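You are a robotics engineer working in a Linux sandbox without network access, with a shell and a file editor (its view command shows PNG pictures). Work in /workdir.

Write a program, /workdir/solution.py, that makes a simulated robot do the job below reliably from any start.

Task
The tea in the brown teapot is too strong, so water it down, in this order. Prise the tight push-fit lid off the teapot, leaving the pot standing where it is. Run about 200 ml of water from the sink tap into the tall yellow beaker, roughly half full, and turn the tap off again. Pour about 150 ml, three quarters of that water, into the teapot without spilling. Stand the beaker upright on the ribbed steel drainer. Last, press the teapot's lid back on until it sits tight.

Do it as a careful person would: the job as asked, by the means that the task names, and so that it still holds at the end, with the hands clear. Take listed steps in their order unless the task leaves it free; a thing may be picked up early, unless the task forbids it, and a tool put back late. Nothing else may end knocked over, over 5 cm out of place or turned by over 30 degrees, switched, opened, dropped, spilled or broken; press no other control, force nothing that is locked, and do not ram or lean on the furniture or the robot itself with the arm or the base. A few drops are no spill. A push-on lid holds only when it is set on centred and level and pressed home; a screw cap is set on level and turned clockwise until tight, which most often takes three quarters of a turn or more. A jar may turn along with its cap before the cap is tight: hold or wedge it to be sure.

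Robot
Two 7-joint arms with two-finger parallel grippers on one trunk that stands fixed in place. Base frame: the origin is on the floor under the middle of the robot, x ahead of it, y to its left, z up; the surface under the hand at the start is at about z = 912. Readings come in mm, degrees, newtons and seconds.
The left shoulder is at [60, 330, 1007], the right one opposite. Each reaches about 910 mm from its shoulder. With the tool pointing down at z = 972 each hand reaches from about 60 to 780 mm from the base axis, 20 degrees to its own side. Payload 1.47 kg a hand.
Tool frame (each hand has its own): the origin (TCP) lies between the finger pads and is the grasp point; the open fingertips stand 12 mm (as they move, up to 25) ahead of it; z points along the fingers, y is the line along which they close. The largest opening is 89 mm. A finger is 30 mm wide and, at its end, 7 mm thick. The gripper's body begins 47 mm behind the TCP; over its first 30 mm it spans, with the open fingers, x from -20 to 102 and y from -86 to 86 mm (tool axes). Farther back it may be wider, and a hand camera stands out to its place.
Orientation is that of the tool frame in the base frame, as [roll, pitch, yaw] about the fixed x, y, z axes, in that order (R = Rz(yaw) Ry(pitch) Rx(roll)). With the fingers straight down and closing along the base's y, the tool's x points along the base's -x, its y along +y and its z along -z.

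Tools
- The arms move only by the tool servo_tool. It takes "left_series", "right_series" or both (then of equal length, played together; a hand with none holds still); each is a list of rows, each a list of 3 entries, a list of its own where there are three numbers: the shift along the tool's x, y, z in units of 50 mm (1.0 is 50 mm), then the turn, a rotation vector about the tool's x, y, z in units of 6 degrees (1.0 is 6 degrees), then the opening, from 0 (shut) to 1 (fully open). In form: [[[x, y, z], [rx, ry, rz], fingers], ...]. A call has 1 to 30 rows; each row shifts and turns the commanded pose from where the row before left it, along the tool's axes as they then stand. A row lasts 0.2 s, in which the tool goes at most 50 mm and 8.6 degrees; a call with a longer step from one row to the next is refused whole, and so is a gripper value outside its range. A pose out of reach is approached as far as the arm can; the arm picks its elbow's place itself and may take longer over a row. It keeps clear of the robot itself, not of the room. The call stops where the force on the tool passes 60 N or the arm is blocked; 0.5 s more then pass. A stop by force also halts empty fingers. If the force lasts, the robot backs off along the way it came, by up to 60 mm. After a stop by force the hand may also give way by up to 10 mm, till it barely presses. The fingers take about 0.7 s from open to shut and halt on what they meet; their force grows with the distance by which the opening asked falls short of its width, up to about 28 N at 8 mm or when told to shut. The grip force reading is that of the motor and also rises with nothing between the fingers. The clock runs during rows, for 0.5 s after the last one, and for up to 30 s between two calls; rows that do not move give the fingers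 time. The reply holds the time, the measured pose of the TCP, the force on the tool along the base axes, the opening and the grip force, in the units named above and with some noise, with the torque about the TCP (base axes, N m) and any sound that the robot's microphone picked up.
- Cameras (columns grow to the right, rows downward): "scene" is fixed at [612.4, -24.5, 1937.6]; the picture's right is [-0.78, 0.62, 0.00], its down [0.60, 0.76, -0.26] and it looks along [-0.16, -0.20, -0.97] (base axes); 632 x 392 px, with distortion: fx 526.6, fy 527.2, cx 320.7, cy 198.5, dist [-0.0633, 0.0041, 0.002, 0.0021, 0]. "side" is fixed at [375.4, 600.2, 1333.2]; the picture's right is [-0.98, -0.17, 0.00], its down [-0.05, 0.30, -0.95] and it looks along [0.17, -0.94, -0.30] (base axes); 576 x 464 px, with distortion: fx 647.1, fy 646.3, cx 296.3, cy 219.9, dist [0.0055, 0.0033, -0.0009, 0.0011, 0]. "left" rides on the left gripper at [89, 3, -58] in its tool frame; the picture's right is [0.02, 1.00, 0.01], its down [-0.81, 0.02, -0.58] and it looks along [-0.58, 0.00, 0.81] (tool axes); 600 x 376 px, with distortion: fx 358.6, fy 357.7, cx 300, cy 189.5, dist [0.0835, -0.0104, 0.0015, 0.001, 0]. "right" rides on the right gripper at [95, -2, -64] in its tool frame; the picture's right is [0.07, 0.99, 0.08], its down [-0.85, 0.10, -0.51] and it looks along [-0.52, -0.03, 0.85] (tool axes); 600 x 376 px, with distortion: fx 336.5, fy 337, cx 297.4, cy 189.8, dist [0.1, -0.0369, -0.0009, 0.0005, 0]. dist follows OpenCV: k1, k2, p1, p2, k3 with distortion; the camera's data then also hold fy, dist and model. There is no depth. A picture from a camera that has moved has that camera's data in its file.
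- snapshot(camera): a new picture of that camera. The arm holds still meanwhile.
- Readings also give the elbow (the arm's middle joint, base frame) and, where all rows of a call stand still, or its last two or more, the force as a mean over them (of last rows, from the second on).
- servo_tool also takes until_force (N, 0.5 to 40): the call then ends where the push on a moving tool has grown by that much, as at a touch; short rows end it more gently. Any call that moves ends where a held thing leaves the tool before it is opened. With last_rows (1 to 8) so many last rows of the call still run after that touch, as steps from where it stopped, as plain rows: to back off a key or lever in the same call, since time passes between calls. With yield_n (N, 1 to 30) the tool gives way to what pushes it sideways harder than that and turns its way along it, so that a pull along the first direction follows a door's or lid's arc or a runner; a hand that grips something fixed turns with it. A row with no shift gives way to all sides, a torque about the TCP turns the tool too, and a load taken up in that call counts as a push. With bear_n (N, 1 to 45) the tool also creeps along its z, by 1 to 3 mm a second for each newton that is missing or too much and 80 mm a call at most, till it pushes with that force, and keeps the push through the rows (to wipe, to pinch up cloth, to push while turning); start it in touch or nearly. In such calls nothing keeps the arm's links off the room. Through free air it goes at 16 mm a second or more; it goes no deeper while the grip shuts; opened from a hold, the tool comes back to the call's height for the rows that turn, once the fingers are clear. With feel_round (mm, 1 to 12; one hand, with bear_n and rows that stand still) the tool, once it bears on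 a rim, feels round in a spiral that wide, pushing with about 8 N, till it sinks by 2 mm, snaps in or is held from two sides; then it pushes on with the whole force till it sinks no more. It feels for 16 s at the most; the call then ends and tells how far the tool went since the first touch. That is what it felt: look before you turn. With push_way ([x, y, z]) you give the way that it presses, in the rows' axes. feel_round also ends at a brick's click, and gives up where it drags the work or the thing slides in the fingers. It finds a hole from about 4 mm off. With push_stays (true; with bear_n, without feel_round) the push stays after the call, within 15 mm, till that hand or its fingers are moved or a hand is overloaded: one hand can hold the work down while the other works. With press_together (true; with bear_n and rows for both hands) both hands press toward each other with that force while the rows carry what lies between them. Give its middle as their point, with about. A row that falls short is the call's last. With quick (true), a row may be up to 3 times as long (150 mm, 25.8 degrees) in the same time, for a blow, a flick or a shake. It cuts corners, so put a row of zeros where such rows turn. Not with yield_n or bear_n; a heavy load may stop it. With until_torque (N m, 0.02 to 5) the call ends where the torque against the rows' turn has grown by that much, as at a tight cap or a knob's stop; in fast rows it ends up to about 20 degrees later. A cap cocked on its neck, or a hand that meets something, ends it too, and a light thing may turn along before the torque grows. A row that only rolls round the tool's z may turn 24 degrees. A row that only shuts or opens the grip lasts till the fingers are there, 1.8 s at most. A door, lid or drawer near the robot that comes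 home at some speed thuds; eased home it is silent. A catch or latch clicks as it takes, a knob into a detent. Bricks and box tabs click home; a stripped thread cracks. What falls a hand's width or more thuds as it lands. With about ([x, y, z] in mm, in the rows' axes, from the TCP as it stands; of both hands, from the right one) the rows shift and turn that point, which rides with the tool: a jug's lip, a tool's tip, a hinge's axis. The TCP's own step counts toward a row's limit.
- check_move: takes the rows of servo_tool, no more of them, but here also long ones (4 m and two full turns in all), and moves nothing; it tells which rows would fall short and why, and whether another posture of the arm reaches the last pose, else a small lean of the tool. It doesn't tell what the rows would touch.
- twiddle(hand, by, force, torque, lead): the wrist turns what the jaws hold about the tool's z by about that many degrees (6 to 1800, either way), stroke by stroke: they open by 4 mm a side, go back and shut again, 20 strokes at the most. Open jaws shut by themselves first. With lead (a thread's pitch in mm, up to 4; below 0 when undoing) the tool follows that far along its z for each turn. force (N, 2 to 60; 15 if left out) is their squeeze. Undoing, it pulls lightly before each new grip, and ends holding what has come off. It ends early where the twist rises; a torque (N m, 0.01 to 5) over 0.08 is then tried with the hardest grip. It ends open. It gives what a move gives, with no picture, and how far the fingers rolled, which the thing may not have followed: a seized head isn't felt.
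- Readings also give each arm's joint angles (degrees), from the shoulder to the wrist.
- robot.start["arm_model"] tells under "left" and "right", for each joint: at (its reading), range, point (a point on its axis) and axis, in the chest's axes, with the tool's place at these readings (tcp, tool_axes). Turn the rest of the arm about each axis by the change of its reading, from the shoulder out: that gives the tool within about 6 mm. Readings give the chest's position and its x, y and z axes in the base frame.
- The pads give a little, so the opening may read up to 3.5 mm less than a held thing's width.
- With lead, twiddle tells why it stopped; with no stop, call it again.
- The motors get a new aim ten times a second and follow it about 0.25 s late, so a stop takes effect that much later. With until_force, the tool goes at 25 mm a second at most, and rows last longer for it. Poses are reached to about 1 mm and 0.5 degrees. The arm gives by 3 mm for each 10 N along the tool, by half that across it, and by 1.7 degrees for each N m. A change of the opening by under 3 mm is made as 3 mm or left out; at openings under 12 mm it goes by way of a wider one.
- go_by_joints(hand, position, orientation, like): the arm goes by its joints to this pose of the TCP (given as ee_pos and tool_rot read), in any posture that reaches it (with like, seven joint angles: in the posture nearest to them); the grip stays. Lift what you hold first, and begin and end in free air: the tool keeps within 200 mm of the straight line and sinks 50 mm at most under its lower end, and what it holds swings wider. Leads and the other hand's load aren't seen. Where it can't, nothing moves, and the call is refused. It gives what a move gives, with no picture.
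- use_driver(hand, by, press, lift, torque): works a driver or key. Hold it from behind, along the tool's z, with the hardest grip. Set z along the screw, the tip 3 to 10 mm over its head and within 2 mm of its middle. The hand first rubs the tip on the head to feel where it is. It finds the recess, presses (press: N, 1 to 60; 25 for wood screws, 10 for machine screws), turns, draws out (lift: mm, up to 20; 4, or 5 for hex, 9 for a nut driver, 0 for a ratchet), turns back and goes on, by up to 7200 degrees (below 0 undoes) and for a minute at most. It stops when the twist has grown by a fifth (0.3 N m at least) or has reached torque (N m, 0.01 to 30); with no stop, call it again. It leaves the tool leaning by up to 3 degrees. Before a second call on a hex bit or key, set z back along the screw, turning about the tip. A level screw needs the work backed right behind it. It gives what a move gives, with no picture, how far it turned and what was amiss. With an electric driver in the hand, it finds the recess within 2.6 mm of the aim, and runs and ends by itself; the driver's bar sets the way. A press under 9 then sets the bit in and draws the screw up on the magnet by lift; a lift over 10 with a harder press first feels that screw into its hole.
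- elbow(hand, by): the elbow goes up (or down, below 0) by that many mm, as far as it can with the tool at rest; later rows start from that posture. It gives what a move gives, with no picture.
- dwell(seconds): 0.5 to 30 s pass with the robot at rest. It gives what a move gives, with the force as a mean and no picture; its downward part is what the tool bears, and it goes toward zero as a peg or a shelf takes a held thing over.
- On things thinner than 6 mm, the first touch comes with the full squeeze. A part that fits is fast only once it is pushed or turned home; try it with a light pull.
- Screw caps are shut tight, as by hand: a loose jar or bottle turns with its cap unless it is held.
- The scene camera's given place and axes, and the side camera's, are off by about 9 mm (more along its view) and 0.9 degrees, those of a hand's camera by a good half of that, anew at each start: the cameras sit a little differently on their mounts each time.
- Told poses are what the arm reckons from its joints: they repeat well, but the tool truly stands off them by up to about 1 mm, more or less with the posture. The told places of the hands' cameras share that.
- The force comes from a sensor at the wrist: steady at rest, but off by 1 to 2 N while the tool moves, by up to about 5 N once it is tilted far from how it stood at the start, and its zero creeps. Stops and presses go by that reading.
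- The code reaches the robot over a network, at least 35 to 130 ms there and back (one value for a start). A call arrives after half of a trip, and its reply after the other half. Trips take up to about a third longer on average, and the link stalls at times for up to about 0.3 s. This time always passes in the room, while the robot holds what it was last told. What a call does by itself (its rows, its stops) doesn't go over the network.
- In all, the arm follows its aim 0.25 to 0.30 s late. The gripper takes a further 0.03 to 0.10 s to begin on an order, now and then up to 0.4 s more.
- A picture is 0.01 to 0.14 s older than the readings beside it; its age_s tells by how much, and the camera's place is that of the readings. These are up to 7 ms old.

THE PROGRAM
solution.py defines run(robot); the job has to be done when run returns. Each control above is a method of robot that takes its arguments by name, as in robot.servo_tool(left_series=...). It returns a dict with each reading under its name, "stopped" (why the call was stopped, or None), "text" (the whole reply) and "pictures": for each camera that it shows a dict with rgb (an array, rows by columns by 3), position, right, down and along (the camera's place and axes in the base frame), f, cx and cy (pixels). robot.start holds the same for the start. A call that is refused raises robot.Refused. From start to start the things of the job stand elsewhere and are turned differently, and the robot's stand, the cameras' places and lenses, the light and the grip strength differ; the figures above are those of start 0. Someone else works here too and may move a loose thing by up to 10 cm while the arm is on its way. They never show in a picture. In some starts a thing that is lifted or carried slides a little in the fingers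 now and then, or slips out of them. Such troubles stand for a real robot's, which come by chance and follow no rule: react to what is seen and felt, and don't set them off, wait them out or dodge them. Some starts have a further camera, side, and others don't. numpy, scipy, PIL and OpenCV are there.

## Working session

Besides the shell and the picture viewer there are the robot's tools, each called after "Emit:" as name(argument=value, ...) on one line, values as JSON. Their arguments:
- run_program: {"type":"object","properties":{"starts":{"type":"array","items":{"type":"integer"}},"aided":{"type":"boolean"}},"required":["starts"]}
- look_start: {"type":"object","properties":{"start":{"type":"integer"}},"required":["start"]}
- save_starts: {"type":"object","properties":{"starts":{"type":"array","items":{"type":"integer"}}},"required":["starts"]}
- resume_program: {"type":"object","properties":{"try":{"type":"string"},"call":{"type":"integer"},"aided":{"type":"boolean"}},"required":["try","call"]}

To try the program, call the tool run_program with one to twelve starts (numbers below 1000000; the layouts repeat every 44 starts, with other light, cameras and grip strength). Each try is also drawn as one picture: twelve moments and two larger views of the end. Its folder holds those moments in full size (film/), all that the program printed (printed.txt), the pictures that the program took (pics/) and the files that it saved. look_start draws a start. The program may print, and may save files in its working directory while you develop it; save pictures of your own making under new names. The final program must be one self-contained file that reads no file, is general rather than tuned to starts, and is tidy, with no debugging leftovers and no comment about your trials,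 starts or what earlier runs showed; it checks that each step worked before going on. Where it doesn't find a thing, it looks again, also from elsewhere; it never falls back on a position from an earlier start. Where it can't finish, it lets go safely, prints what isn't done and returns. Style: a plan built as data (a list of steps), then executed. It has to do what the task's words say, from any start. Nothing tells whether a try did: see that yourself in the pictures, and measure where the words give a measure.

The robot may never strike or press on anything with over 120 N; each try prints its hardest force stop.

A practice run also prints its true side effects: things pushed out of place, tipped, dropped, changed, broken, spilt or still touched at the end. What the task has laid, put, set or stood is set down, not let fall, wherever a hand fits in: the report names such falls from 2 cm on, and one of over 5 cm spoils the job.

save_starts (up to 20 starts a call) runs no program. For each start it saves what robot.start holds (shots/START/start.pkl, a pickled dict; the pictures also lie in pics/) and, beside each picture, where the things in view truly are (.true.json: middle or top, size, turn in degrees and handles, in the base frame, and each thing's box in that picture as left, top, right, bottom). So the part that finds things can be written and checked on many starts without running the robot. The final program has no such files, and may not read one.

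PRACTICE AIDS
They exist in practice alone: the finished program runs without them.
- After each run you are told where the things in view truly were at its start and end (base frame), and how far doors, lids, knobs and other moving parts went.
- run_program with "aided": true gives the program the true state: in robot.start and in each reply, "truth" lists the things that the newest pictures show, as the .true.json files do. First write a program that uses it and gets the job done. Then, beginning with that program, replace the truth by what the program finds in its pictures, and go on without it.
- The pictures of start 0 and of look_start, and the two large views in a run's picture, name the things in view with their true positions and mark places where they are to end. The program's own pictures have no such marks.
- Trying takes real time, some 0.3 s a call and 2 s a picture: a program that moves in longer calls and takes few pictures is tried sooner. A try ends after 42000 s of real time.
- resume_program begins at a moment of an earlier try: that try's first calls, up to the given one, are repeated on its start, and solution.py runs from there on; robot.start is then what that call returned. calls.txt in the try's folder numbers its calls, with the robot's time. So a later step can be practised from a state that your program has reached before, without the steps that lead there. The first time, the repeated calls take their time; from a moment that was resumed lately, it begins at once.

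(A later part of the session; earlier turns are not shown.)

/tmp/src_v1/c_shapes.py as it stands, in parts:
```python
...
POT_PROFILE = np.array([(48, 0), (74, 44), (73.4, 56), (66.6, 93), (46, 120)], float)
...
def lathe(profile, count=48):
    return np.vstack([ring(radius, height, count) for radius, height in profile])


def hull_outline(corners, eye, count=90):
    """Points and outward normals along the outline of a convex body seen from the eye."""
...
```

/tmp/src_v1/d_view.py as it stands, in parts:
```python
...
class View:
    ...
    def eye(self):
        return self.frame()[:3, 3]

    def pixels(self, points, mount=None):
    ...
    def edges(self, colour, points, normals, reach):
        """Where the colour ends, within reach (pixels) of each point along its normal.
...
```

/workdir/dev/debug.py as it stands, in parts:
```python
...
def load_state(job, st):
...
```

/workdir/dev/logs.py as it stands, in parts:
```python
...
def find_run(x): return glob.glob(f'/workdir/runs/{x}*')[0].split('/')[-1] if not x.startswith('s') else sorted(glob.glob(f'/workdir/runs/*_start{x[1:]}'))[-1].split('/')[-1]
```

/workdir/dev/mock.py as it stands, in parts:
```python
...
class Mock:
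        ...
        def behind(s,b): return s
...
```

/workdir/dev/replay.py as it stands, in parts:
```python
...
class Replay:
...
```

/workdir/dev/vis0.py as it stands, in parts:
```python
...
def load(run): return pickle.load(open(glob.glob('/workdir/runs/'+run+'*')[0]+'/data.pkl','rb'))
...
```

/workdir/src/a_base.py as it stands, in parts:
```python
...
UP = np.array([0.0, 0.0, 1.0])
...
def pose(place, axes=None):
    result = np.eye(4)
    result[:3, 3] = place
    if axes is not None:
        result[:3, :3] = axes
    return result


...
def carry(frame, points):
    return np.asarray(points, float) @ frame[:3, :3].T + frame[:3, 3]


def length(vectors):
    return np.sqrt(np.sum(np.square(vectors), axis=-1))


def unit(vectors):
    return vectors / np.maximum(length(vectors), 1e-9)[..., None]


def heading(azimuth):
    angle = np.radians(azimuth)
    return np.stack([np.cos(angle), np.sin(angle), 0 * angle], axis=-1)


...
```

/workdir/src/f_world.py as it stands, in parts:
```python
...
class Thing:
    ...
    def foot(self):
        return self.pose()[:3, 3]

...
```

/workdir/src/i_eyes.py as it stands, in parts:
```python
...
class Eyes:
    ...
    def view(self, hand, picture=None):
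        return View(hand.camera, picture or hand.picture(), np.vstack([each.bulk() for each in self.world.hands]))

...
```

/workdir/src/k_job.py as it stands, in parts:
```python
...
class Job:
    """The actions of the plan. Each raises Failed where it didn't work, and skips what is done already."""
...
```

```bash
cd /workdir && cat dev/debug.py dev/replay.py dev/pics.py dev/calls.py dev/build.py dev/ed.py
```

```text
# ---- development harness (not part of the final program)
import pickle, sys, traceback, time
np.set_printoptions(precision=1, suppress=True, linewidth=200)
class Recorder:
    def __init__(s, robot):
        s.robot, s.start, s.Refused = robot, robot.start, robot.Refused
        s.log = [('start', {}, robot.start, [])]; s.truth = {t['name']: t for t in robot.start.get('truth') or []}; s.fresh = {}
    def __getattr__(s, name):
        def call(**k):
            who = [f.name for f in traceback.extract_stack() if f.name in Job.__dict__]
            try: rep = getattr(s.robot, name)(**k)
            except s.Refused as e:
                s.log.append((name, k, str(e), who)); print('  #REFUSED', len(s.log) - 1, name, str(e)[:150], np.round(k.get('like', 0))); raise
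            s.log.append((name, k, rep, who))
            if name == 'snapshot': s.fresh = {t['name']: t for t in rep.get('truth') or []}
            s.truth.update({t['name']: t for t in rep.get('truth') or []})
            h = k.get('hand') or ('left' if 'left_series' in k else 'right')
            if rep.get('stopped') or rep.get('heard'):
                print('  #', len(s.log) - 1, who[-1:], name, h, (rep.get('stopped') or '')[:110].replace('the force on the tool changed by as much as was asked; the commanded pose now', 'force'), rep.get('heard'), rep.get(h + '_contact_force'))
            if name == 'go_by_joints' and np.abs(np.array(rep[h + '_joint angles']) - k['like']).max() > 5:
                print('  #posture', len(s.log) - 1, np.array(k['like']), rep[h + '_joint angles'])
            return rep
        return call
def true_foot(rec, thing):
    t = rec.fresh.get({'teapot': 'teapot', 'lid': 'teapot lid', 'beaker': 'yellow beaker'}[thing.name])
    if not t or thing.frame is None: return None
    if thing.name == 'teapot': return thing.foot() - (np.array(t['centre']) + 2.3 * heading(t['yaw']) - 61 * UP), t.get('tilt')
    return carry(thing.pose(), UP * (17 if thing.name == 'lid' else 62.5)) - t['centre'], t.get('tilt')
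def instrument(rec):
    sight, settle, feel = Eyes.sight, Eyes.settle_load, Hand.feel
    def sight2(s, thing, view, *a, **k):
        ok = sight(s, thing, view, *a, **k); print('  .sight', len(rec.log) - 1, thing.name, view.camera.name, ok, thing.foot(), 'stand', s.sightings[-1].stand if ok else None, true_foot(rec, thing)); return ok
    def settle2(s, hand, views, *a, **k):
        r = settle(s, hand, views, *a, **k); t = hand.load; print('  .load', len(rec.log) - 1, t.name, len(views), r, t.frame[:3, 3], round(np.degrees(np.arctan2(t.frame[0, 2], t.frame[2, 2])), 1), 'lean', round(lean_of(t.pose()), 1), true_foot(rec, t)); return r
    def feel2(s, frames, *a, **k):
        q = s.joints()[None]
        for T in trace([s.tool(), *frames], 25, 5): q, _ = s.arm.approach(q, T[None], 4)
        r = feel(s, frames, *a, **k)
        if np.abs(q[0] - s.joints()).max() > 10 and not r: print('  #drift', len(rec.log) - 1, s.name, q[0], s.joints())
        return r
    gauge, reach1 = Job.gauge, Job.reach
    def gauge2(s, e):
        r = gauge(s, e); print('  .gauge', len(rec.log) - 1, s.link.readings['t'], 'exp %.0f' % e, r and round(r, 1), s.right.force()); return r
    def reach2(s, hand, strokes, **k):
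        r = reach1(s, hand, strokes, **k); n = r.note
        if n is not None: print('  .reach', len(rec.log) - 1, hand.name, np.hstack((n.azimuth, n.way - n.azimuth, n.height) if isinstance(n, Pour) else n if isinstance(n, tuple) else [n]).round())
        return r
    Job.gauge, Job.reach = gauge2, reach2
    Eyes.sight, Eyes.settle_load, Hand.feel = sight2, settle2, feel2
PACKS = {}
def pack(v):
    if id(v.picture) not in PACKS: PACKS[id(v.picture)] = v, (v.camera.name, dict(v.picture, rgb=cv2.imencode('.jpg', v.picture['rgb'], [1, 80])[1]), v.robot_balls)
    return PACKS[id(v.picture)][1]
def dump_state(job):
    w = job.world; plain = lambda o: {k: copy.deepcopy(v) for k, v in vars(o).items() if v is None or isinstance(v, (np.ndarray, float, int, np.number, np.bool_)) or k in ('way_out',)}
    return dict(job=plain(job), world=plain(w), eyes=plain(job.eyes), things=[(plain(t), t.hand and t.hand.name) for t in w.things], hands=[(plain(h), plain(h.camera)) for h in w.hands],
                sightings=[(w.things.index(s.thing), pack(s.view), plain(s)) for s in job.eyes.sightings], taps=[pack(v) for v in job.tap_views])
def load_state(job, st):
    w = job.world; H = {h.name: h for h in w.hands}
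    vars(job).update(st['job']); vars(w).update(st['world']); vars(job.eyes).update(st['eyes'])
    for h, (a, b) in zip(w.hands, st['hands']): vars(h).update(a); vars(h.camera).update(b)
    for t, (a, h) in zip(w.things, st['things']):
        vars(t).update(a)
        if h: t.hand = H[h]; H[h].load = t
    unpack = lambda p: View(H[p[0]].camera, dict(p[1], rgb=cv2.imdecode(p[1]['rgb'], 1)), p[2])
    job.eyes.sightings = [Sighting(w.things[i], unpack(v), **a) for i, v, a in st['sightings']]
    job.tap_views = [unpack(p).behind(p[2]) for p in st['taps']]
RESUME = None
_run = run
def run(robot):
    global REC, JOB
    REC = rec = Recorder(robot); instrument(rec); states = []
    if RESUME:
        import base64
        first, st = pickle.loads(base64.b64decode(RESUME)); init = Job.__init__
        def init2(s, r): init(s, r); load_state(s, st)
        Job.__init__ = init2; robot.start.setdefault('pictures', {})
    def wrap(i, f):
        def act(job):
            global JOB; JOB = job
            if RESUME and (i, f.__name__) != first and not states: return
            states.append((len(rec.log) - 1, (i, f.__name__), f.__name__, dump_state(job))); print('==', len(rec.log) - 1, f.__name__, job.link.readings['t'], 'water %.0f' % job.world.water)
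            return getattr(Job, f.__name__)(job)
        return act
    for i, step in enumerate(PLAN): PLAN[i] = replace(step, actions=[wrap(i, f) for f in step.actions])
    out = sys.stdout
    if getattr(robot, 'replay', False) is not True: sys.stdout = open('trace.txt', 'w', buffering=1)
    try: _run(rec)
    except Exception: traceback.print_exc(file=sys.stdout)
    finally:
        pickle.dump(states, open('states.pkl', 'wb'))
        if getattr(robot, 'replay', False) is not True: pickle.dump([(n, k, r if isinstance(r, str) else dict(r, pictures={c: dict(p, rgb=None) for c, p in (r.get('pictures') or {}).items()}), w) for n, k, r, w in rec.log], open('log.pkl', 'wb'))
import glob,sys,pickle,os
sys.path.insert(0,'/workdir/dev'); from logs import *
for f in sorted(glob.glob('/workdir/src/*.py'))+['/workdir/dev/debug.py']: exec(compile(open(f).read(),f,'exec'))
class Replay:
    replay=True
    class Refused(Exception): pass
    def __init__(s, run, n=10**6):
        s.old, s.i = load_log(find_run(run))[:n + 1], 0; s.start = s.old[0][2]
    def __getattr__(s, name):
        def call(**k):
            s.i += 1
            if s.i >= len(s.old): raise SystemExit('replay over')
            if s.old[s.i][0] != name: raise SystemExit(f'diverged at {s.i}: {name} for {s.old[s.i][0]}')
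            if isinstance(s.old[s.i][2], str): raise s.Refused(s.old[s.i][2])
            return s.old[s.i][2]
        return call
if __name__=='__main__':
    os.chdir('/tmp'); run(Replay(sys.argv[1]))
import sys;sys.path.insert(0,'/workdir/dev')
from mont import *; from logs import *
ims,labs=[],[]
for a in sys.argv[3:]:
    r,ii=a.split(':'); log=load_log(find_run(r))
    for i in eval(ii if 'range' in ii else '['+ii+']'):
        if i<len(log) and log[i][0]=='snapshot': ims.append(list(log[i][2]['pictures'].values())[0]['rgb'][...,::-1].copy()); labs.append(f'{r}:{i}')
montage(ims,int(sys.argv[1]),'/tmp/a.png',int(sys.argv[2]),labs)
import sys,pickle;sys.path.insert(0,'/workdir/dev')
from logs import find_run
import numpy as np
np.set_printoptions(precision=1,suppress=True,linewidth=200)
log=pickle.load(open(f'/workdir/runs/{find_run(sys.argv[1])}/log.pkl','rb'))
for i in eval(sys.argv[2]):
    if i>=len(log): break
    n,k,r,w=log[i]
    if isinstance(r,str): print(i,n,r); continue
    h=k.get('hand') or ('left' if 'left_series' in k else 'right'); T={t['name']:t for t in r.get('truth') or []}
    print(i,n[:5],h[0],r.get('t'),r.get(h+'_ee_pos'),r.get(h+'_contact_force'),r.get(h+'_grip_width'),r.get('heard') or '',(r.get('stopped') or '')[11:int(sys.argv[4]) if len(sys.argv)>4 else 17],*[(x,np.array(T[x]['centre']).astype(int).tolist(),T[x].get('tilt')) for x in sys.argv[3].split(',') if x in T])
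import glob,sys,pickle,base64
src=''.join(open(f).read() for f in sorted(glob.glob('/workdir/src/*.py')))
for a in sys.argv[1:]:
    if ':' in a:
        run,name=a.split(':'); call,i,_,st=[x for x in pickle.load(open(f'/workdir/runs/{run}/states.pkl','rb')) if name in(x[2],str(x[0]))][0]
        src+='\nRESUME=%r\n'%base64.b64encode(pickle.dumps((i,st))); print('resume at call',call)
    else: src+='\n\n'+open(f'/workdir/dev/{a}.py').read()
open('/workdir/solution.py','w').write(src)
def sub(f,a,b):
    f='/workdir/'+f; s=open(f).read(); assert s.count(a)==1,(f,s.count(a),a); open(f,'w').write(s.replace(a,b))
def between(f,a,b,new):
    f='/workdir/'+f; s=open(f).read(); i=s.index(a); j=s.index(b,i+1) if b else len(s); open(f,'w').write(s[:i]+new+s[j:])
```

```bash
cd /workdir && cat runs/023_start1/trace.txt | cut -c1-220; echo; cat runs/023_start3/trace.txt | cut -c1-200 | head -40
```

```text
== 0 survey 0.0 water 0
  .sight 4 beaker left True [606.8 -57.9 906.5] stand 0 (array([ 0.8, -4.9,  3. ]), 0)
  .sight 4 beaker right True [610.9 -53.5 905. ] stand 0 (array([ 4.9, -0.5,  1.5]), 0)
  .sight 4 beaker left True [608.7 -56.8 904.4] stand 0 (array([ 2.7, -3.8,  0.9]), 0)
  .sight 4 beaker right True [603.1 -53.8 913. ] stand 0 (array([-2.9, -0.8,  9.5]), 0)
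  .sight 4 teapot left False [ 616.2 -190.5  913. ] stand None (array([-3.1, -2.3, 10. ]), 0)
  .sight 4 teapot right True [ 614.2 -192.4  913.1] stand 1 (array([-5.1, -4.2, 10.1]), 0)
  .sight 4 teapot left True [ 617.6 -192.4  913.4] stand 1 (array([-1.7, -4.1, 10.4]), 0)
  .sight 4 teapot right False [ 617.6 -192.4  913.4] stand None (array([-1.7, -4.1, 10.4]), 0)
== 4 look_closer 10.1 water 0
  .sight 8 beaker left True [602.8 -53.3 911.4] stand 0 (array([-3.2, -0.3,  7.9]), 0)
  .sight 13 beaker right True [602.9 -53.5 911. ] stand 0 (array([-3.1, -0.5,  7.5]), 0)
== 13 prise_lid_off 24.6 water 0
  .sight 15 teapot right True [ 621.3 -189.3  908.7] stand 1 (array([ 2. , -1.1,  5.7]), 0)
  .reach 18 right [14. 12.]
  .sight 19 teapot right True [ 621.8 -189.4  907.6] stand 1 (array([ 2.5, -1.2,  4.6]), 0)
  .sight 21 teapot right True [ 622.1 -189.6  906.8] stand 1 (array([ 2.8, -1.4,  3.8]), 0)
  # 24 ['grasp_knob'] servo_tool right  pop [-0.8, -0.2, -0.7]
  .sight 26 teapot right True [ 622.1 -189.2  906.8] stand 2 (array([ 2.8, -1. ,  3.8]), 0)
prise the lid off the teapot: the teapot is not open
== 26 prise_lid_off 42.8 water 0
== 26 lay_lid_down 42.8 water 0
  .reach 27 right [473. -79. 907.  61.]
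  .load 28 lid 1 True [-8.7  1.7 42.7] 168.1 lean 1.1 (array([3.8, 1.8, 1.2]), 3)
  .load 30 lid 1 True [-9.3  1.8 43.8] 167.0 lean 1.0 (array([3.1, 2.1, 0.1]), 2)
  # 31 ['set_down'] servo_tool right stopped in row 13 (right hand): force  None [-0.2, -0.3, 0.5]
  .sight 34 lid right True [472.9 -78.9 906.8] stand 3 (array([4.9, 3.1, 3.8]), 0)
== 34 pick_beaker_up 53.8 water 0
  .sight 37 beaker left True [605.6 -53.7 907.1] stand 0 (array([-0.4, -0.7,  3.6]), 0)
  .reach 38 left [-75.  15.]
  .sight 39 beaker left True [605.6 -53.5 906.8] stand 0 (array([-0.4, -0.5,  3.3]), 0)
  .sight 41 beaker left True [605.6 -53.8 906.3] stand 0 (array([-0.4, -0.8,  2.8]), 0)
  .sight 43 beaker left True [605.5 -53.7 906.2] stand 0 (array([-0.5, -0.7,  2.7]), 0)
== 45 hold_under_tap 71.5 water 0
  .load 46 beaker 1 True [-73.5   0.6  20.9] 105.1 lean 0.3 (array([-0.6, -0.7,  3.3]), 0)
== 48 run_water 77.2 water 0
  .reach 50 right [10. 38.]
  .load 63 beaker 1 True [-73.7   0.9  20.9] 105.3 lean 0.1 (array([-0.3, -0.5,  3. ]), 0)
  .gauge 63 102.4 exp 57 45.8 [ 7.  -1.8  0.5]
  .load 65 beaker 1 True [-73.6   1.   20.9] 105.4 lean 0.2 (array([-0.4, -0.5,  3. ]), 0)
  .gauge 65 104.5 exp 71 61.5 [ 6.  -2.2  0.3]
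  .load 67 beaker 1 True [-73.7   1.   20.8] 105.3 lean 0.1 (array([-0.4, -0.5,  2.9]), 0)
  .gauge 67 109.2 exp 92 92.6 [ 5.  -2.2  0.4]
  .load 69 beaker 1 True [-73.7   1.   20.7] 105.3 lean 0.1 (array([-0.5, -0.4,  2.8]), 0)
  .gauge 69 113.8 exp 124 131.1 [ 4.2 -2.5  0.3]
  .load 71 beaker 1 True [-73.8   1.   20.5] 105.2 lean 0.1 (array([-0.5, -0.4,  2.8]), 0)
  .gauge 71 117.8 exp 155 159.4 [ 3.6 -2.7  0.3]
  .load 73 beaker 1 True [-73.7   1.   20.5] 105.2 lean 0.1 (array([-0.5, -0.4,  2.9]), 0)
  .gauge 73 120.0 exp 177 177.3 [ 3.5 -2.9  0.4]
  .load 75 beaker 1 True [-73.6   1.   20.6] 105.2 lean 0.1 (array([-0.5, -0.4,  3.8]), 0)
  .gauge 75 121.2 exp 190 188.8 [ 3.2 -2.8  0.4]
  # 80 ['shut_tap'] servo_tool right stopped in row 1 (right hand): force l None [-2.7, 2.5, 0.6]
  .load 83 beaker 1 True [-73.6   0.7  20.8] 105.3 lean 0.1 (array([ 0.7, -0.1,  3.6]), 0)
  .gauge 83 131.4 exp 209 195.2 [-1.3 -0.1  0.5]
  .load 86 beaker 1 True [-73.6   0.7  20.8] 105.3 lean 0.1 (array([ 0.7, -0.2,  3.6]), 0)
  .gauge 86 137.6 exp 209 195.2 [-1.3 -0.1  0.5]
== 87 check_level 139.6 water 195
== 87 pick_beaker_up 139.6 water 195
== 87 pour 139.6 water 195
  .sight 90 teapot right True [ 621.3 -189.2  906.2] stand 2 (array([ 2. , -0.9,  3.2]), 0)
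  .reach 93 left [-45. -65.  44.]
  .sight 95 teapot right True [ 620.9 -189.   905.8] stand 2 (array([ 1.6, -0.7,  2.8]), 0)
  .load 96 beaker 2 True [-73.7   0.   22. ] 105.9 lean 0.8 (array([ 0.9, -0.7,  3. ]), 1)
  .sight 98 teapot right True [ 620.8 -188.9  905.8] stand 2 (array([ 1.6, -0.6,  2.8]), 0)
  .load 99 beaker 2 True [-74.2   0.3  20.9] 105.4 lean 30.0 (array([-0.4, -2.3,  1.7]), 31)
  .sight 101 teapot right True [ 620.9 -188.7  905.8] stand 2 (array([ 1.6, -0.5,  2.8]), 0)
  .load 102 beaker 2 True [-72.9   1.1  22.6] 106.6 lean 49.3 (array([-0.6, -2.7,  0.6]), 50)
  .load 107 beaker 1 True [-73.5   0.6  21.9] 105.9 lean 50.1 (array([-0.4, -3.1,  1.1]), 51)
  .gauge 107 174.9 exp 62 42.5 [-1.  -1.   0.4]
== 108 stand_beaker 179.5 water 42
  .reach 110 left [729. -65. 906. -41.]
  .load 111 beaker 1 True [-74.    0.5  21. ] 105.3 lean 0.5 (array([-0.3, -0.4,  2.7]), 1)
  .load 113 beaker 1 True [-69.4   0.6  21.3] 105.6 lean 0.3 (array([ 0.8, -0.4,  3.2]), 1)
  # 114 ['set_down'] servo_tool left stopped in row 15 (left hand): force l None [-0.9, 2.0, -0.9]
== 116 check_beaker 194.9 water 42
  .sight 117 beaker left True [727.6 -64.5 905.8] stand 4 (array([-0.4, -0.5,  2.3]), 0)
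== 117 pick_lid_up 194.9 water 42
  .sight 120 teapot right True [ 621.  -188.7  905.9] stand 2 (array([ 1.7, -0.5,  2.9]), 0)
  .sight 122 lid right True [471.7 -80.2 905.7] stand 3 (array([3.7, 1.8, 2.7]), 0)
  .reach 124 right [61. 12.]
  .sight 125 lid right True [471.4 -80.  905.6] stand 3 (array([3.4, 2. , 2.6]), 0)
  .sight 127 lid right True [471.  -80.3 905.3] stand 3 (array([3. , 1.7, 2.3]), 0)
== 130 press_lid_on 213.7 water 42
  .load 131 lid 1 True [-13.    1.6  43.1] 167.3 lean 1.1 (array([ 1.7,  0.2, -0.3]), 3)
  .reach 132 right [14.]
  .sight 133 teapot right True [ 620.3 -189.   905.5] stand 2 (array([ 1. , -0.7,  2.5]), 0)
  .load 133 lid 1 True [-14.8   1.6  41.8] 170.8 lean 3.6 (array([-0.9, -2. ,  0.4]), 3)
  .sight 135 teapot right True [ 620.3 -189.   905.5] stand 2 (array([ 1. , -0.8,  2.5]), 0)
  .load 135 lid 1 True [-14.8   1.4  42.3] 171.0 lean 0.3 (array([-1.1, -1.7,  0.4]), 3)
  # 137 ['press_lid_on'] servo_tool right stopped in row 12 (right hand): force  snap [-0.3, -0.3, 0.4]
== 139 clear_hands 224.7 water 42
Done.

== 0 survey 0.0 water 0
  .sight 4 beaker left True [553.7 -34.5 899.1] stand 0 (array([ 6.7, -7.5, -0.4]), 0)
  .sight 4 beaker right True [559.7 -25.7 890.9] stand 0 (array([12.7,  1.3, -8.6]), 0)
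  .sight 4 beaker left True [552.9 -29.6 892.6] stand 0 (array([ 5.9, -2.6, -6.9]), 0)
  .sight 4 beaker right True [543.6 -25.1 906. ] stand 0 (array([-3.4,  1.9,  6.5]), 0)
  .sight 4 teapot left True [ 529.4 -189.4  905.7] stand 1 (array([0.2, 2.4, 6.7]), 0)
  .sight 4 teapot right True [ 530.9 -192.1  904.3] stand 1 (array([ 1.6, -0.4,  5.3]), 0)
  .sight 4 teapot left True [ 529.8 -192.2  904.5] stand 1 (array([ 0.6, -0.5,  5.5]), 0)
  .sight 4 teapot right False [ 529.8 -192.2  904.5] stand None (array([ 0.6, -0.5,  5.5]), 0)
== 4 look_closer 10.4 water 0
  .sight 8 beaker left True [544.2 -25.9 905.4] stand 0 (array([-2.8,  1.1,  5.9]), 0)
  .sight 13 beaker right True [544.5 -26.2 904.5] stand 0 (array([-2.5,  0.8,  5. ]), 0)
== 13 prise_lid_off 24.3 water 0
  .sight 16 teapot right True [ 531.9 -191.1  901.1] stand 1 (array([2.7, 0.6, 2.1]), 0)
  .reach 18 right [16.  0.]
  .sight 19 teapot right True [ 532.  -191.1  901. ] stand 1 (array([2.7, 0.6, 2. ]), 0)
  .sight 21 teapot right False [ 532.  -191.1  901. ] stand None (array([2.7, 0.6, 2. ]), 0)
prise the lid off the teapot: the teapot is not where it was
== 21 prise_lid_off 34.4 water 0
  .sight 25 teapot right True [ 532.2 -191.1  900.7] stand 1 (array([2.9, 0.7, 1.7]), 0)
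  .reach 27 right [16.  0.]
  .sight 28 teapot right True [ 532.2 -191.1  900.4] stand 1 (array([2.9, 0.6, 1.4]), 0)
  .sight 30 teapot right False [ 532.2 -191.1  900.4] stand None (array([2.9, 0.6, 1.4]), 0)
prise the lid off the teapot: the teapot is not where it was
== 30 prise_lid_off 45.2 water 0
  .sight 34 teapot right True [ 532.3 -191.1  900.4] stand 1 (array([3. , 0.6, 1.4]), 0)
  .reach 36 right [16.  0.]
  .sight 37 teapot right True [ 532.3 -191.1  900.4] stand 1 (array([3. , 0.6, 1.4]), 0)
  .sight 39 teapot right False [ 532.3 -191.1  900.4] stand None (array([3. , 0.6, 1.4]), 0)
prise the lid off the teapot: the teapot is not where it was
== 39 prise_lid_off 56.2 water 0
  .sight 43 teapot right True [ 532.2 -191.1  900.3] stand 1 (array([3. , 0.6, 1.3]), 0)
  .reach 45 right [16.  0.]
  .sight 46 teapot right True [ 532.3 -191.1  900.3] stand 1 (array([3. , 0.6, 1.3]), 0)
  .sight 48 teapot right False [ 532.3 -191.1  900.3] stand None (array([3. , 0.6, 1.3]), 0)
prise the lid off the teapot: the teapot is not where it was
== 48 prise_lid_off 67.3 water 0
  .sight 52 teapot right True [ 532.2 -191.1  900.2] stand 1 (array([2.9, 0.6, 1.2]), 0)
  .reach 54 right [16.  0.]
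  .sight 55 teapot right True [ 532.2 -191.1  900.2] stand 1 (array([2.9, 0.6, 1.2]), 0)
```

```bash
cd /workdir && cat dev/logs.py dev/mont.py; python dev/pics.py 3 600 s3:19,21 s36:21 s39:19 s17:21 s1:25,27 s5:25 s17:35
```

```text
import pickle,glob,cv2
def load_log(run):
    log=pickle.load(open(f'/workdir/runs/{run}/log.pkl','rb')); files=sorted(glob.glob(f'/workdir/runs/{run}/pics/*.png'),key=lambda f:int(f.split('/')[-1].split('_')[0]))
    snaps=[r for n,k,r,w in log if n=='snapshot']
    for r,f in zip(snaps,files[-len(snaps):]):
        (c,p),=r['pictures'].items(); assert f.endswith(c+'.png'),(f,c); p['rgb']=cv2.imread(f)[...,::-1].copy()
    for c,p in log[0][2]['pictures'].items():
        f=f'/workdir/runs/{run}/pics/000_{c}.png'
        if f in files: p['rgb']=cv2.imread(f)[...,::-1].copy()
    return log
def find_run(x): return glob.glob(f'/workdir/runs/{x}*')[0].split('/')[-1] if not x.startswith('s') else sorted(glob.glob(f'/workdir/runs/*_start{x[1:]}'))[-1].split('/')[-1]
import cv2,sys,numpy as np
def montage(files,cols,out,w=None,labels=None):
    ims=[cv2.imread(f) if isinstance(f,str) else f for f in files]
    ims=[i if i is not None else np.zeros((300,500,3),np.uint8) for i in ims]
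    W=w or ims[0].shape[1]; H=int(W*ims[0].shape[0]/ims[0].shape[1])
    ims=[cv2.resize(i,(W,H),interpolation=cv2.INTER_AREA if W<i.shape[1] else cv2.INTER_CUBIC) for i in ims]
    for k,i in enumerate(ims):
        cv2.putText(i,str(labels[k] if labels else k),(4,18),0,0.6,(0,0,255),2)
    while len(ims)%cols: ims.append(np.zeros_like(ims[0]))
    cv2.imwrite(out,np.vstack([np.hstack(ims[i:i+cols]) for i in range(0,len(ims),cols)]))
```

View /tmp/a.png

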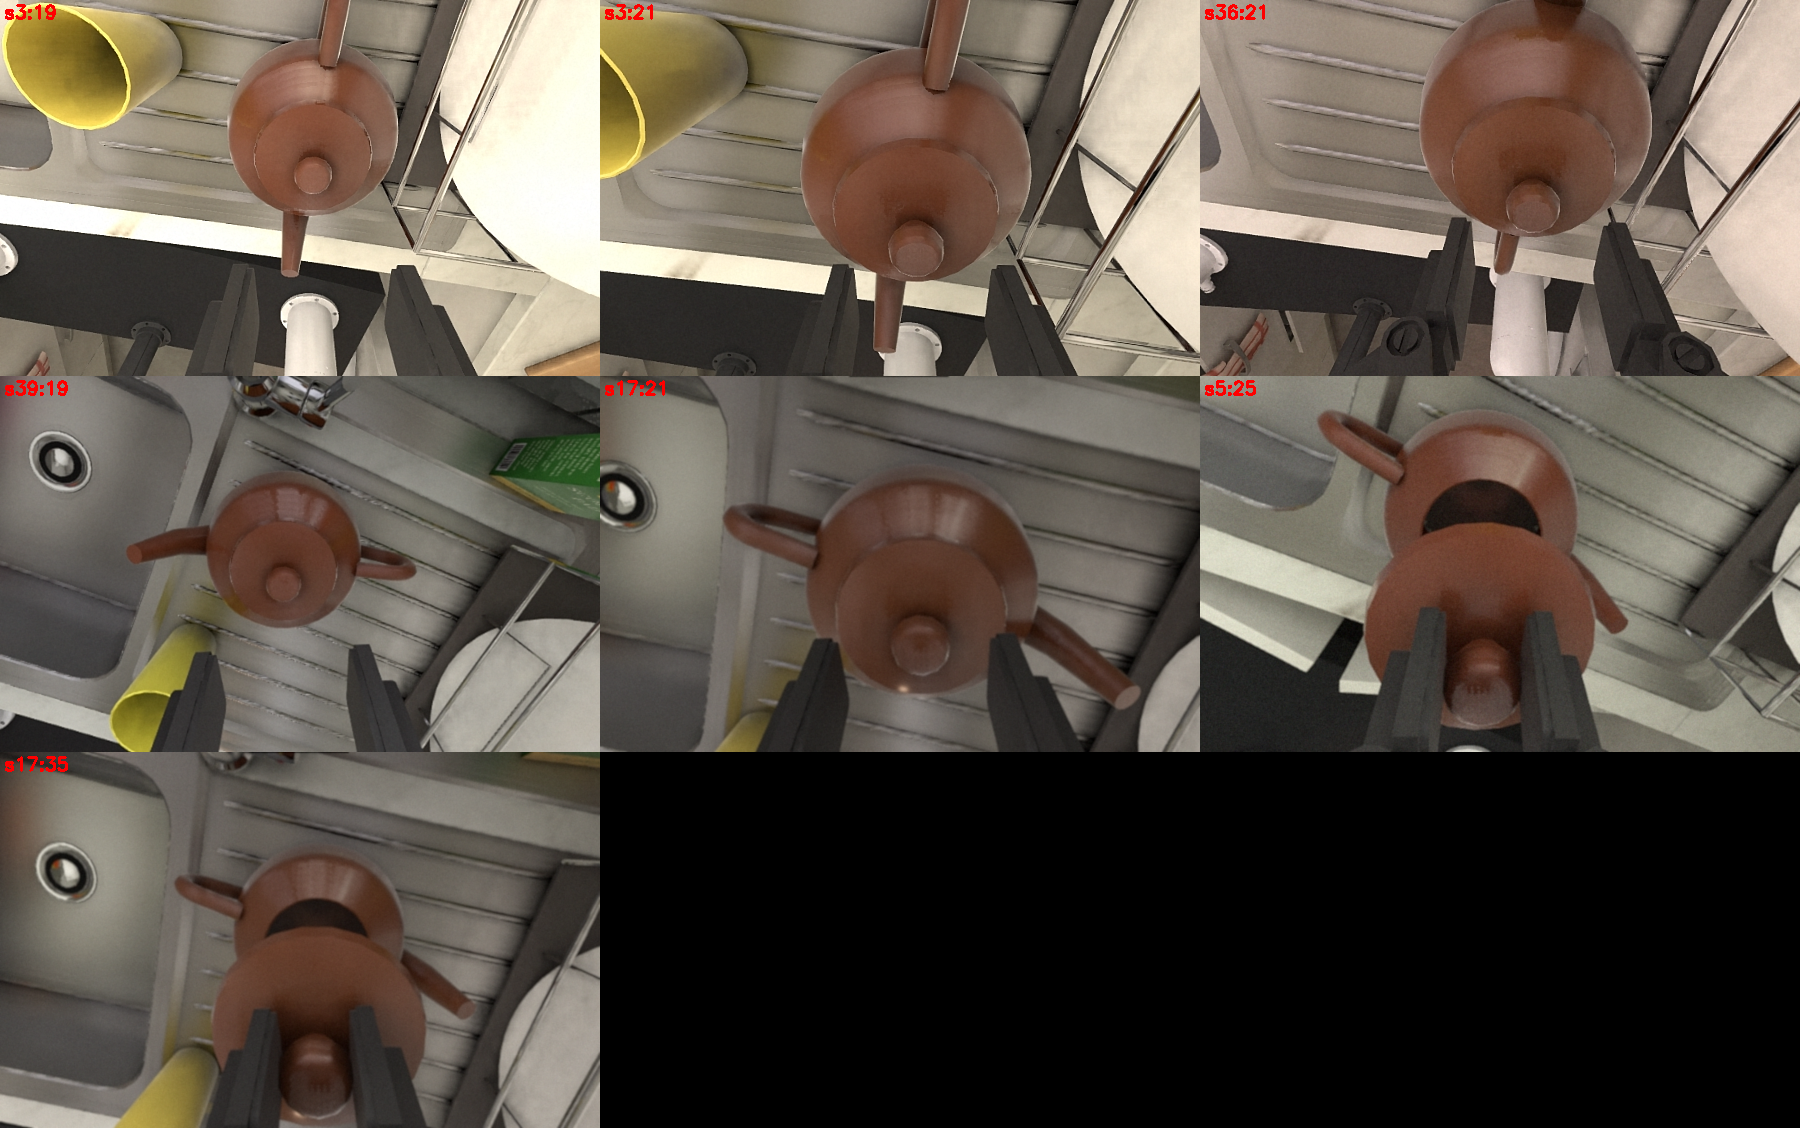

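```bash
cd /workdir && cat > dev/t_pot.py <<'EOF'
import sys; sys.path.insert(0,'/workdir/dev')
from replay import *
rows=[]
for r in ['s1','s3','s5','s17','s36','s39']:
    rp=Replay(r); job=Job(rp); st=pickle.load(open(f'/workdir/runs/{find_run(r)}/states.pkl','rb')); load_state(job,st[-1][3])
    for i,(n,k,rep,w) in enumerate(rp.old[:36]):
        if isinstance(rep,str): continue
        job.link.readings.update(rep)
        if n!='snapshot' or i<13: continue
        T={t['name']:t for t in rep['truth']}
        if 'teapot' not in T or 'teapot lid' not in T or T['teapot lid']['centre'][2]>T['teapot']['centre'][2]+80: continue
        t=T['teapot']; foot=np.array(t['centre'])+2.3*heading(t['yaw'])-61*UP
        h=job.left if k['camera']=='left' else job.right
        v=job.eyes.view(h,rep['pictures'][h.name]); v=v.behind(v.robot_balls)
        fr=pose(np.r_[foot[:2],foot[2]+1.5])
        pts,nor=hull_outline(carry(fr,lathe(POT_PROFILE)),v.eye())
        scale=v.focal[0]/length(pts-v.eye())
        px,ac,si,fo=v.edges('brown',pts,nor,10)
        miss=np.sum((px-v.pixels(pts))*ac,axis=1)/scale
        for p,m,nn in zip(pts[fo],miss[fo],nor[fo]): rows.append((p[2]-fr[2,3],unit(v.eye()-p)[2],nn[2],m))
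        print(r,i,si.sum(),fo.sum(),np.percentile(miss[fo],[10,50,90]))
rows=np.array(rows)
for h0,h1 in((0,40),(40,50),(50,60),(60,90),(90,100),(100,125)):
    for n0,n1 in((-1,-0.5),(-0.5,-0.3),(-0.3,0),(0,0.15),(0.15,0.3),(0.3,0.5),(0.5,1)):
        s=(rows[:,0]>=h0)&(rows[:,0]<h1)&(rows[:,2]>=n0)&(rows[:,2]<n1)
        if s.sum()>8: print(h0,h1,n0,n1,s.sum(),np.percentile(rows[s,3],[10,25,50,75,90]))
EOF
python dev/t_pot.py; for s in 5 17; do grep -E "gauge|^==|tap" runs/023_start$s/trace.txt | cut -c1-150; done
```

```text
s1 13 68 61 [-5.4 -2.2  7.9]
s1 15 90 82 [-0.9  0.6  2.5]
s1 19 90 81 [-2.8 -0.9  1.8]
s1 21 75 64 [-2.   1.1  3.9]
s1 30 15 1 [-1.6 -1.6 -1.6]
s1 34 48 30 [-7.8 -3.5  1. ]
s3 13 52 49 [-5.7  0.4  2.6]
s3 16 90 82 [-2.7  1.1  3.1]
s3 19 90 82 [-2.5  0.3  4. ]
s3 21 88 79 [-2.9  0.3  4. ]
s3 25 90 84 [-2.9  0.9  3.4]
s3 28 90 83 [-2.6  0.1  4.1]
s3 30 89 80 [-2.8  0.5  4.3]
s3 34 90 83 [-2.8  0.9  3.2]
== 0 survey 0.0 water 0
== 4 look_closer 10.3 water 0
== 13 prise_lid_off 24.5 water 0
== 25 prise_lid_off 41.4 water 0
== 25 lay_lid_down 41.4 water 0
== 33 pick_beaker_up 53.7 water 0
== 44 hold_under_tap 69.7 water 0
== 47 run_water 76.0 water 0
  .gauge 60 102.3 exp 74 56.0 [-2.2 -2.3  0.4]
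  .gauge 62 106.9 exp 105 95.5 [-2.3 -2.2  0.5]
  .gauge 64 111.5 exp 125 124.6 [-2.3 -2.4  0.4]
  .gauge 66 115.6 exp 150 150.2 [-2.3 -2.4  0.5]
  .gauge 68 118.3 exp 169 171.3 [-2.4 -2.5  0.5]
  .gauge 70 120.1 exp 180 180.7 [-2.4 -2.4  0.5]
  # 76 ['shut_tap'] servo_tool right stopped in row 1 (right hand): force l None [-6.1, -1.5, 0.8]
  .gauge 79 132.7 exp 201 198.6 [-0.6 -0.2  0.3]
  .gauge 82 138.9 exp 201 198.6 [-0.6 -0.3  0.3]
== 83 check_level 140.9 water 199
== 83 pick_beaker_up 140.9 water 199
== 83 pour 140.9 water 199
  .gauge 103 174.8 exp 64 61.2 [ 0.2 -0.7  0.1]
  .gauge 108 184.9 exp 64 50.0 [ 0.4 -0.7 -0.1]
== 109 stand_beaker 189.4 water 50
== 117 check_beaker 205.0 water 50
== 118 pick_lid_up 205.0 water 50
== 132 press_lid_on 226.5 water 50
== 141 clear_hands 238.1 water 50
== 0 survey 0.0 water 0
== 4 look_closer 10.5 water 0
== 13 prise_lid_off 25.5 water 0
== 21 prise_lid_off 37.8 water 0
== 35 prise_lid_off 58.9 water 0
== 35 lay_lid_down 58.9 water 0
== 43 pick_beaker_up 70.4 water 0
== 54 hold_under_tap 88.7 water 0
== 57 run_water 94.8 water 0
  .gauge 69 116.8 exp 60 44.2 [-0.5 -2.9  0.3]
  .gauge 71 121.6 exp 95 78.5 [-0.9 -2.9  0.4]
  .gauge 73 126.4 exp 113 109.5 [-1.  -2.8  0.3]
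  .gauge 75 130.7 exp 145 143.4 [-0.9 -2.9  0.3]
  .gauge 77 133.6 exp 163 160.6 [-1.  -3.   0.3]
  .gauge 79 135.7 exp 178 177.7 [-1.  -2.9  0.5]
  .gauge 81 137.1 exp 184 182.7 [-1.  -3.   0.4]
  # 87 ['shut_tap'] servo_tool right stopped in row 2 (right hand): force l None [-4.2, -1.1, 0.5]
  .gauge 90 149.2 exp 204 200.6 [-0.9 -0.1  0.3]
  .gauge 93 155.7 exp 204 200.6 [-0.9  0.1  0.2]
== 94 check_level 157.8 water 201
== 94 pick_beaker_up 157.8 water 201
== 94 pour 157.8 water 201
  .gauge 114 191.9 exp 65 55.3 [-0.4 -0.4  0.3]
== 115 stand_beaker 196.7 water 55
== 123 check_beaker 211.5 water 55
== 124 pick_lid_up 211.5 water 55
== 137 press_lid_on 234.1 water 55
== 160 clear_hands 278.5 water 55Traceback (most recent call last):
  File "/workdir/dev/t_pot.py", line 21, in <module>
    print(r,i,si.sum(),fo.sum(),np.percentile(miss[fo],[10,50,90]))
                                ~~~~~~~~~~~~~^^^^^^^^^^^^^^^^^^^^^
    return _quantile_unchecked(
        a, q, axis, out, overwrite_input, method, keepdims, weights)
    return _ureduce(a,
                    func=_quantile_ureduce_func,
    ...<5 lines>...
                    overwrite_input=overwrite_input,
                    method=method)
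    r = func(a, **kwargs)
    result = _quantile(arr,
                       quantiles=q,
    ...<2 lines>...
                       out=out,
                       weights=wgt)
    slices_having_nans = np.isnan(arr[-1, ...])
                                  ~~~^^^^^^^^^
IndexError: index -1 is out of bounds for axis 0 with size 0
```

```bash
cd /workdir && sed -i 's/        print(r,i,si.sum/        if fo.sum()>5: print(r,i,si.sum/; s/if n!=.snapshot. or i<13: continue/if n!="snapshot" or i<14 or "prise_lid_off" not in w: continue/' dev/t_pot.py && python dev/t_pot.py
```

```text
s1 15 90 82 [-0.9  0.6  2.5]
s1 19 90 81 [-2.8 -0.9  1.8]
s1 21 75 64 [-2.   1.1  3.9]
s3 16 90 82 [-2.7  1.1  3.1]
s3 19 90 82 [-2.5  0.3  4. ]
s3 21 88 79 [-2.9  0.3  4. ]
s3 25 90 84 [-2.9  0.9  3.4]
s3 28 90 83 [-2.6  0.1  4.1]
s3 30 89 80 [-2.8  0.5  4.3]
s3 34 90 83 [-2.8  0.9  3.2]
s5 15 90 82 [0.  0.7 1.5]
s5 18 90 80 [-0.9 -0.1  4. ]
s5 20 79 70 [-0.9  1.5  4.2]
s17 16 90 83 [-1.9  1.2  3. ]
s17 19 90 78 [-5.5 -1.2  1.9]
s17 21 74 52 [-5.3 -1.2  3. ]
s17 25 90 83 [-3.3  0.3  3.1]
s17 28 90 79 [-5.8 -0.9  2.2]
s17 30 74 53 [-5.3 -0.9  3.1]
s36 16 90 83 [-2.  -0.4  1.9]
s36 19 71 67 [-4.9 -0.9  1.8]
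s36 21 75 69 [-3.5 -1.6  3.2]
s36 25 90 83 [-2.6 -0.2  2.6]
s36 28 72 67 [-3.8 -1.4  1.9]
s36 31 90 83 [-2.6 -0.4  2.5]
s36 34 70 67 [-5.6 -1.4  2. ]
s39 16 90 82 [-0.8 -0.3  1.7]
s39 19 90 80 [-1.4 -0.3  3.1]
s39 22 90 82 [-0.5  0.3  0.7]
s39 25 90 80 [-2.  -1.1  3. ]
s39 28 90 82 [-0.7 -0.1  0.4]
s39 31 90 81 [-2.1 -1.1  2.9]
s39 34 90 82 [-0.3  0.2  0.4]
40 50 -0.3 0 150 [0.9 2.2 3.2 4.  4.5]
40 50 0 0.15 139 [-6.6 -2.7  2.6  3.7  4.4]
50 60 0 0.15 223 [-5.3 -3.2 -1.6  0.9  3.5]
50 60 0.15 0.3 112 [-3.  -1.2  0.4  1.3  3.3]
60 90 0.15 0.3 66 [-2.2 -1.   1.   2.4  3.8]
90 100 0.15 0.3 1197 [-2.1 -0.8  0.2  1.5  2.7]
90 100 0.3 0.5 449 [-2.4 -1.5 -0.7  0.5  1.5]
90 100 0.5 1 142 [-3.4 -2.5 -1.6 -0.9  0.4]
100 125 0.5 1 70 [-3.1 -2.8 -1.8 -0.7 -0.1]
```

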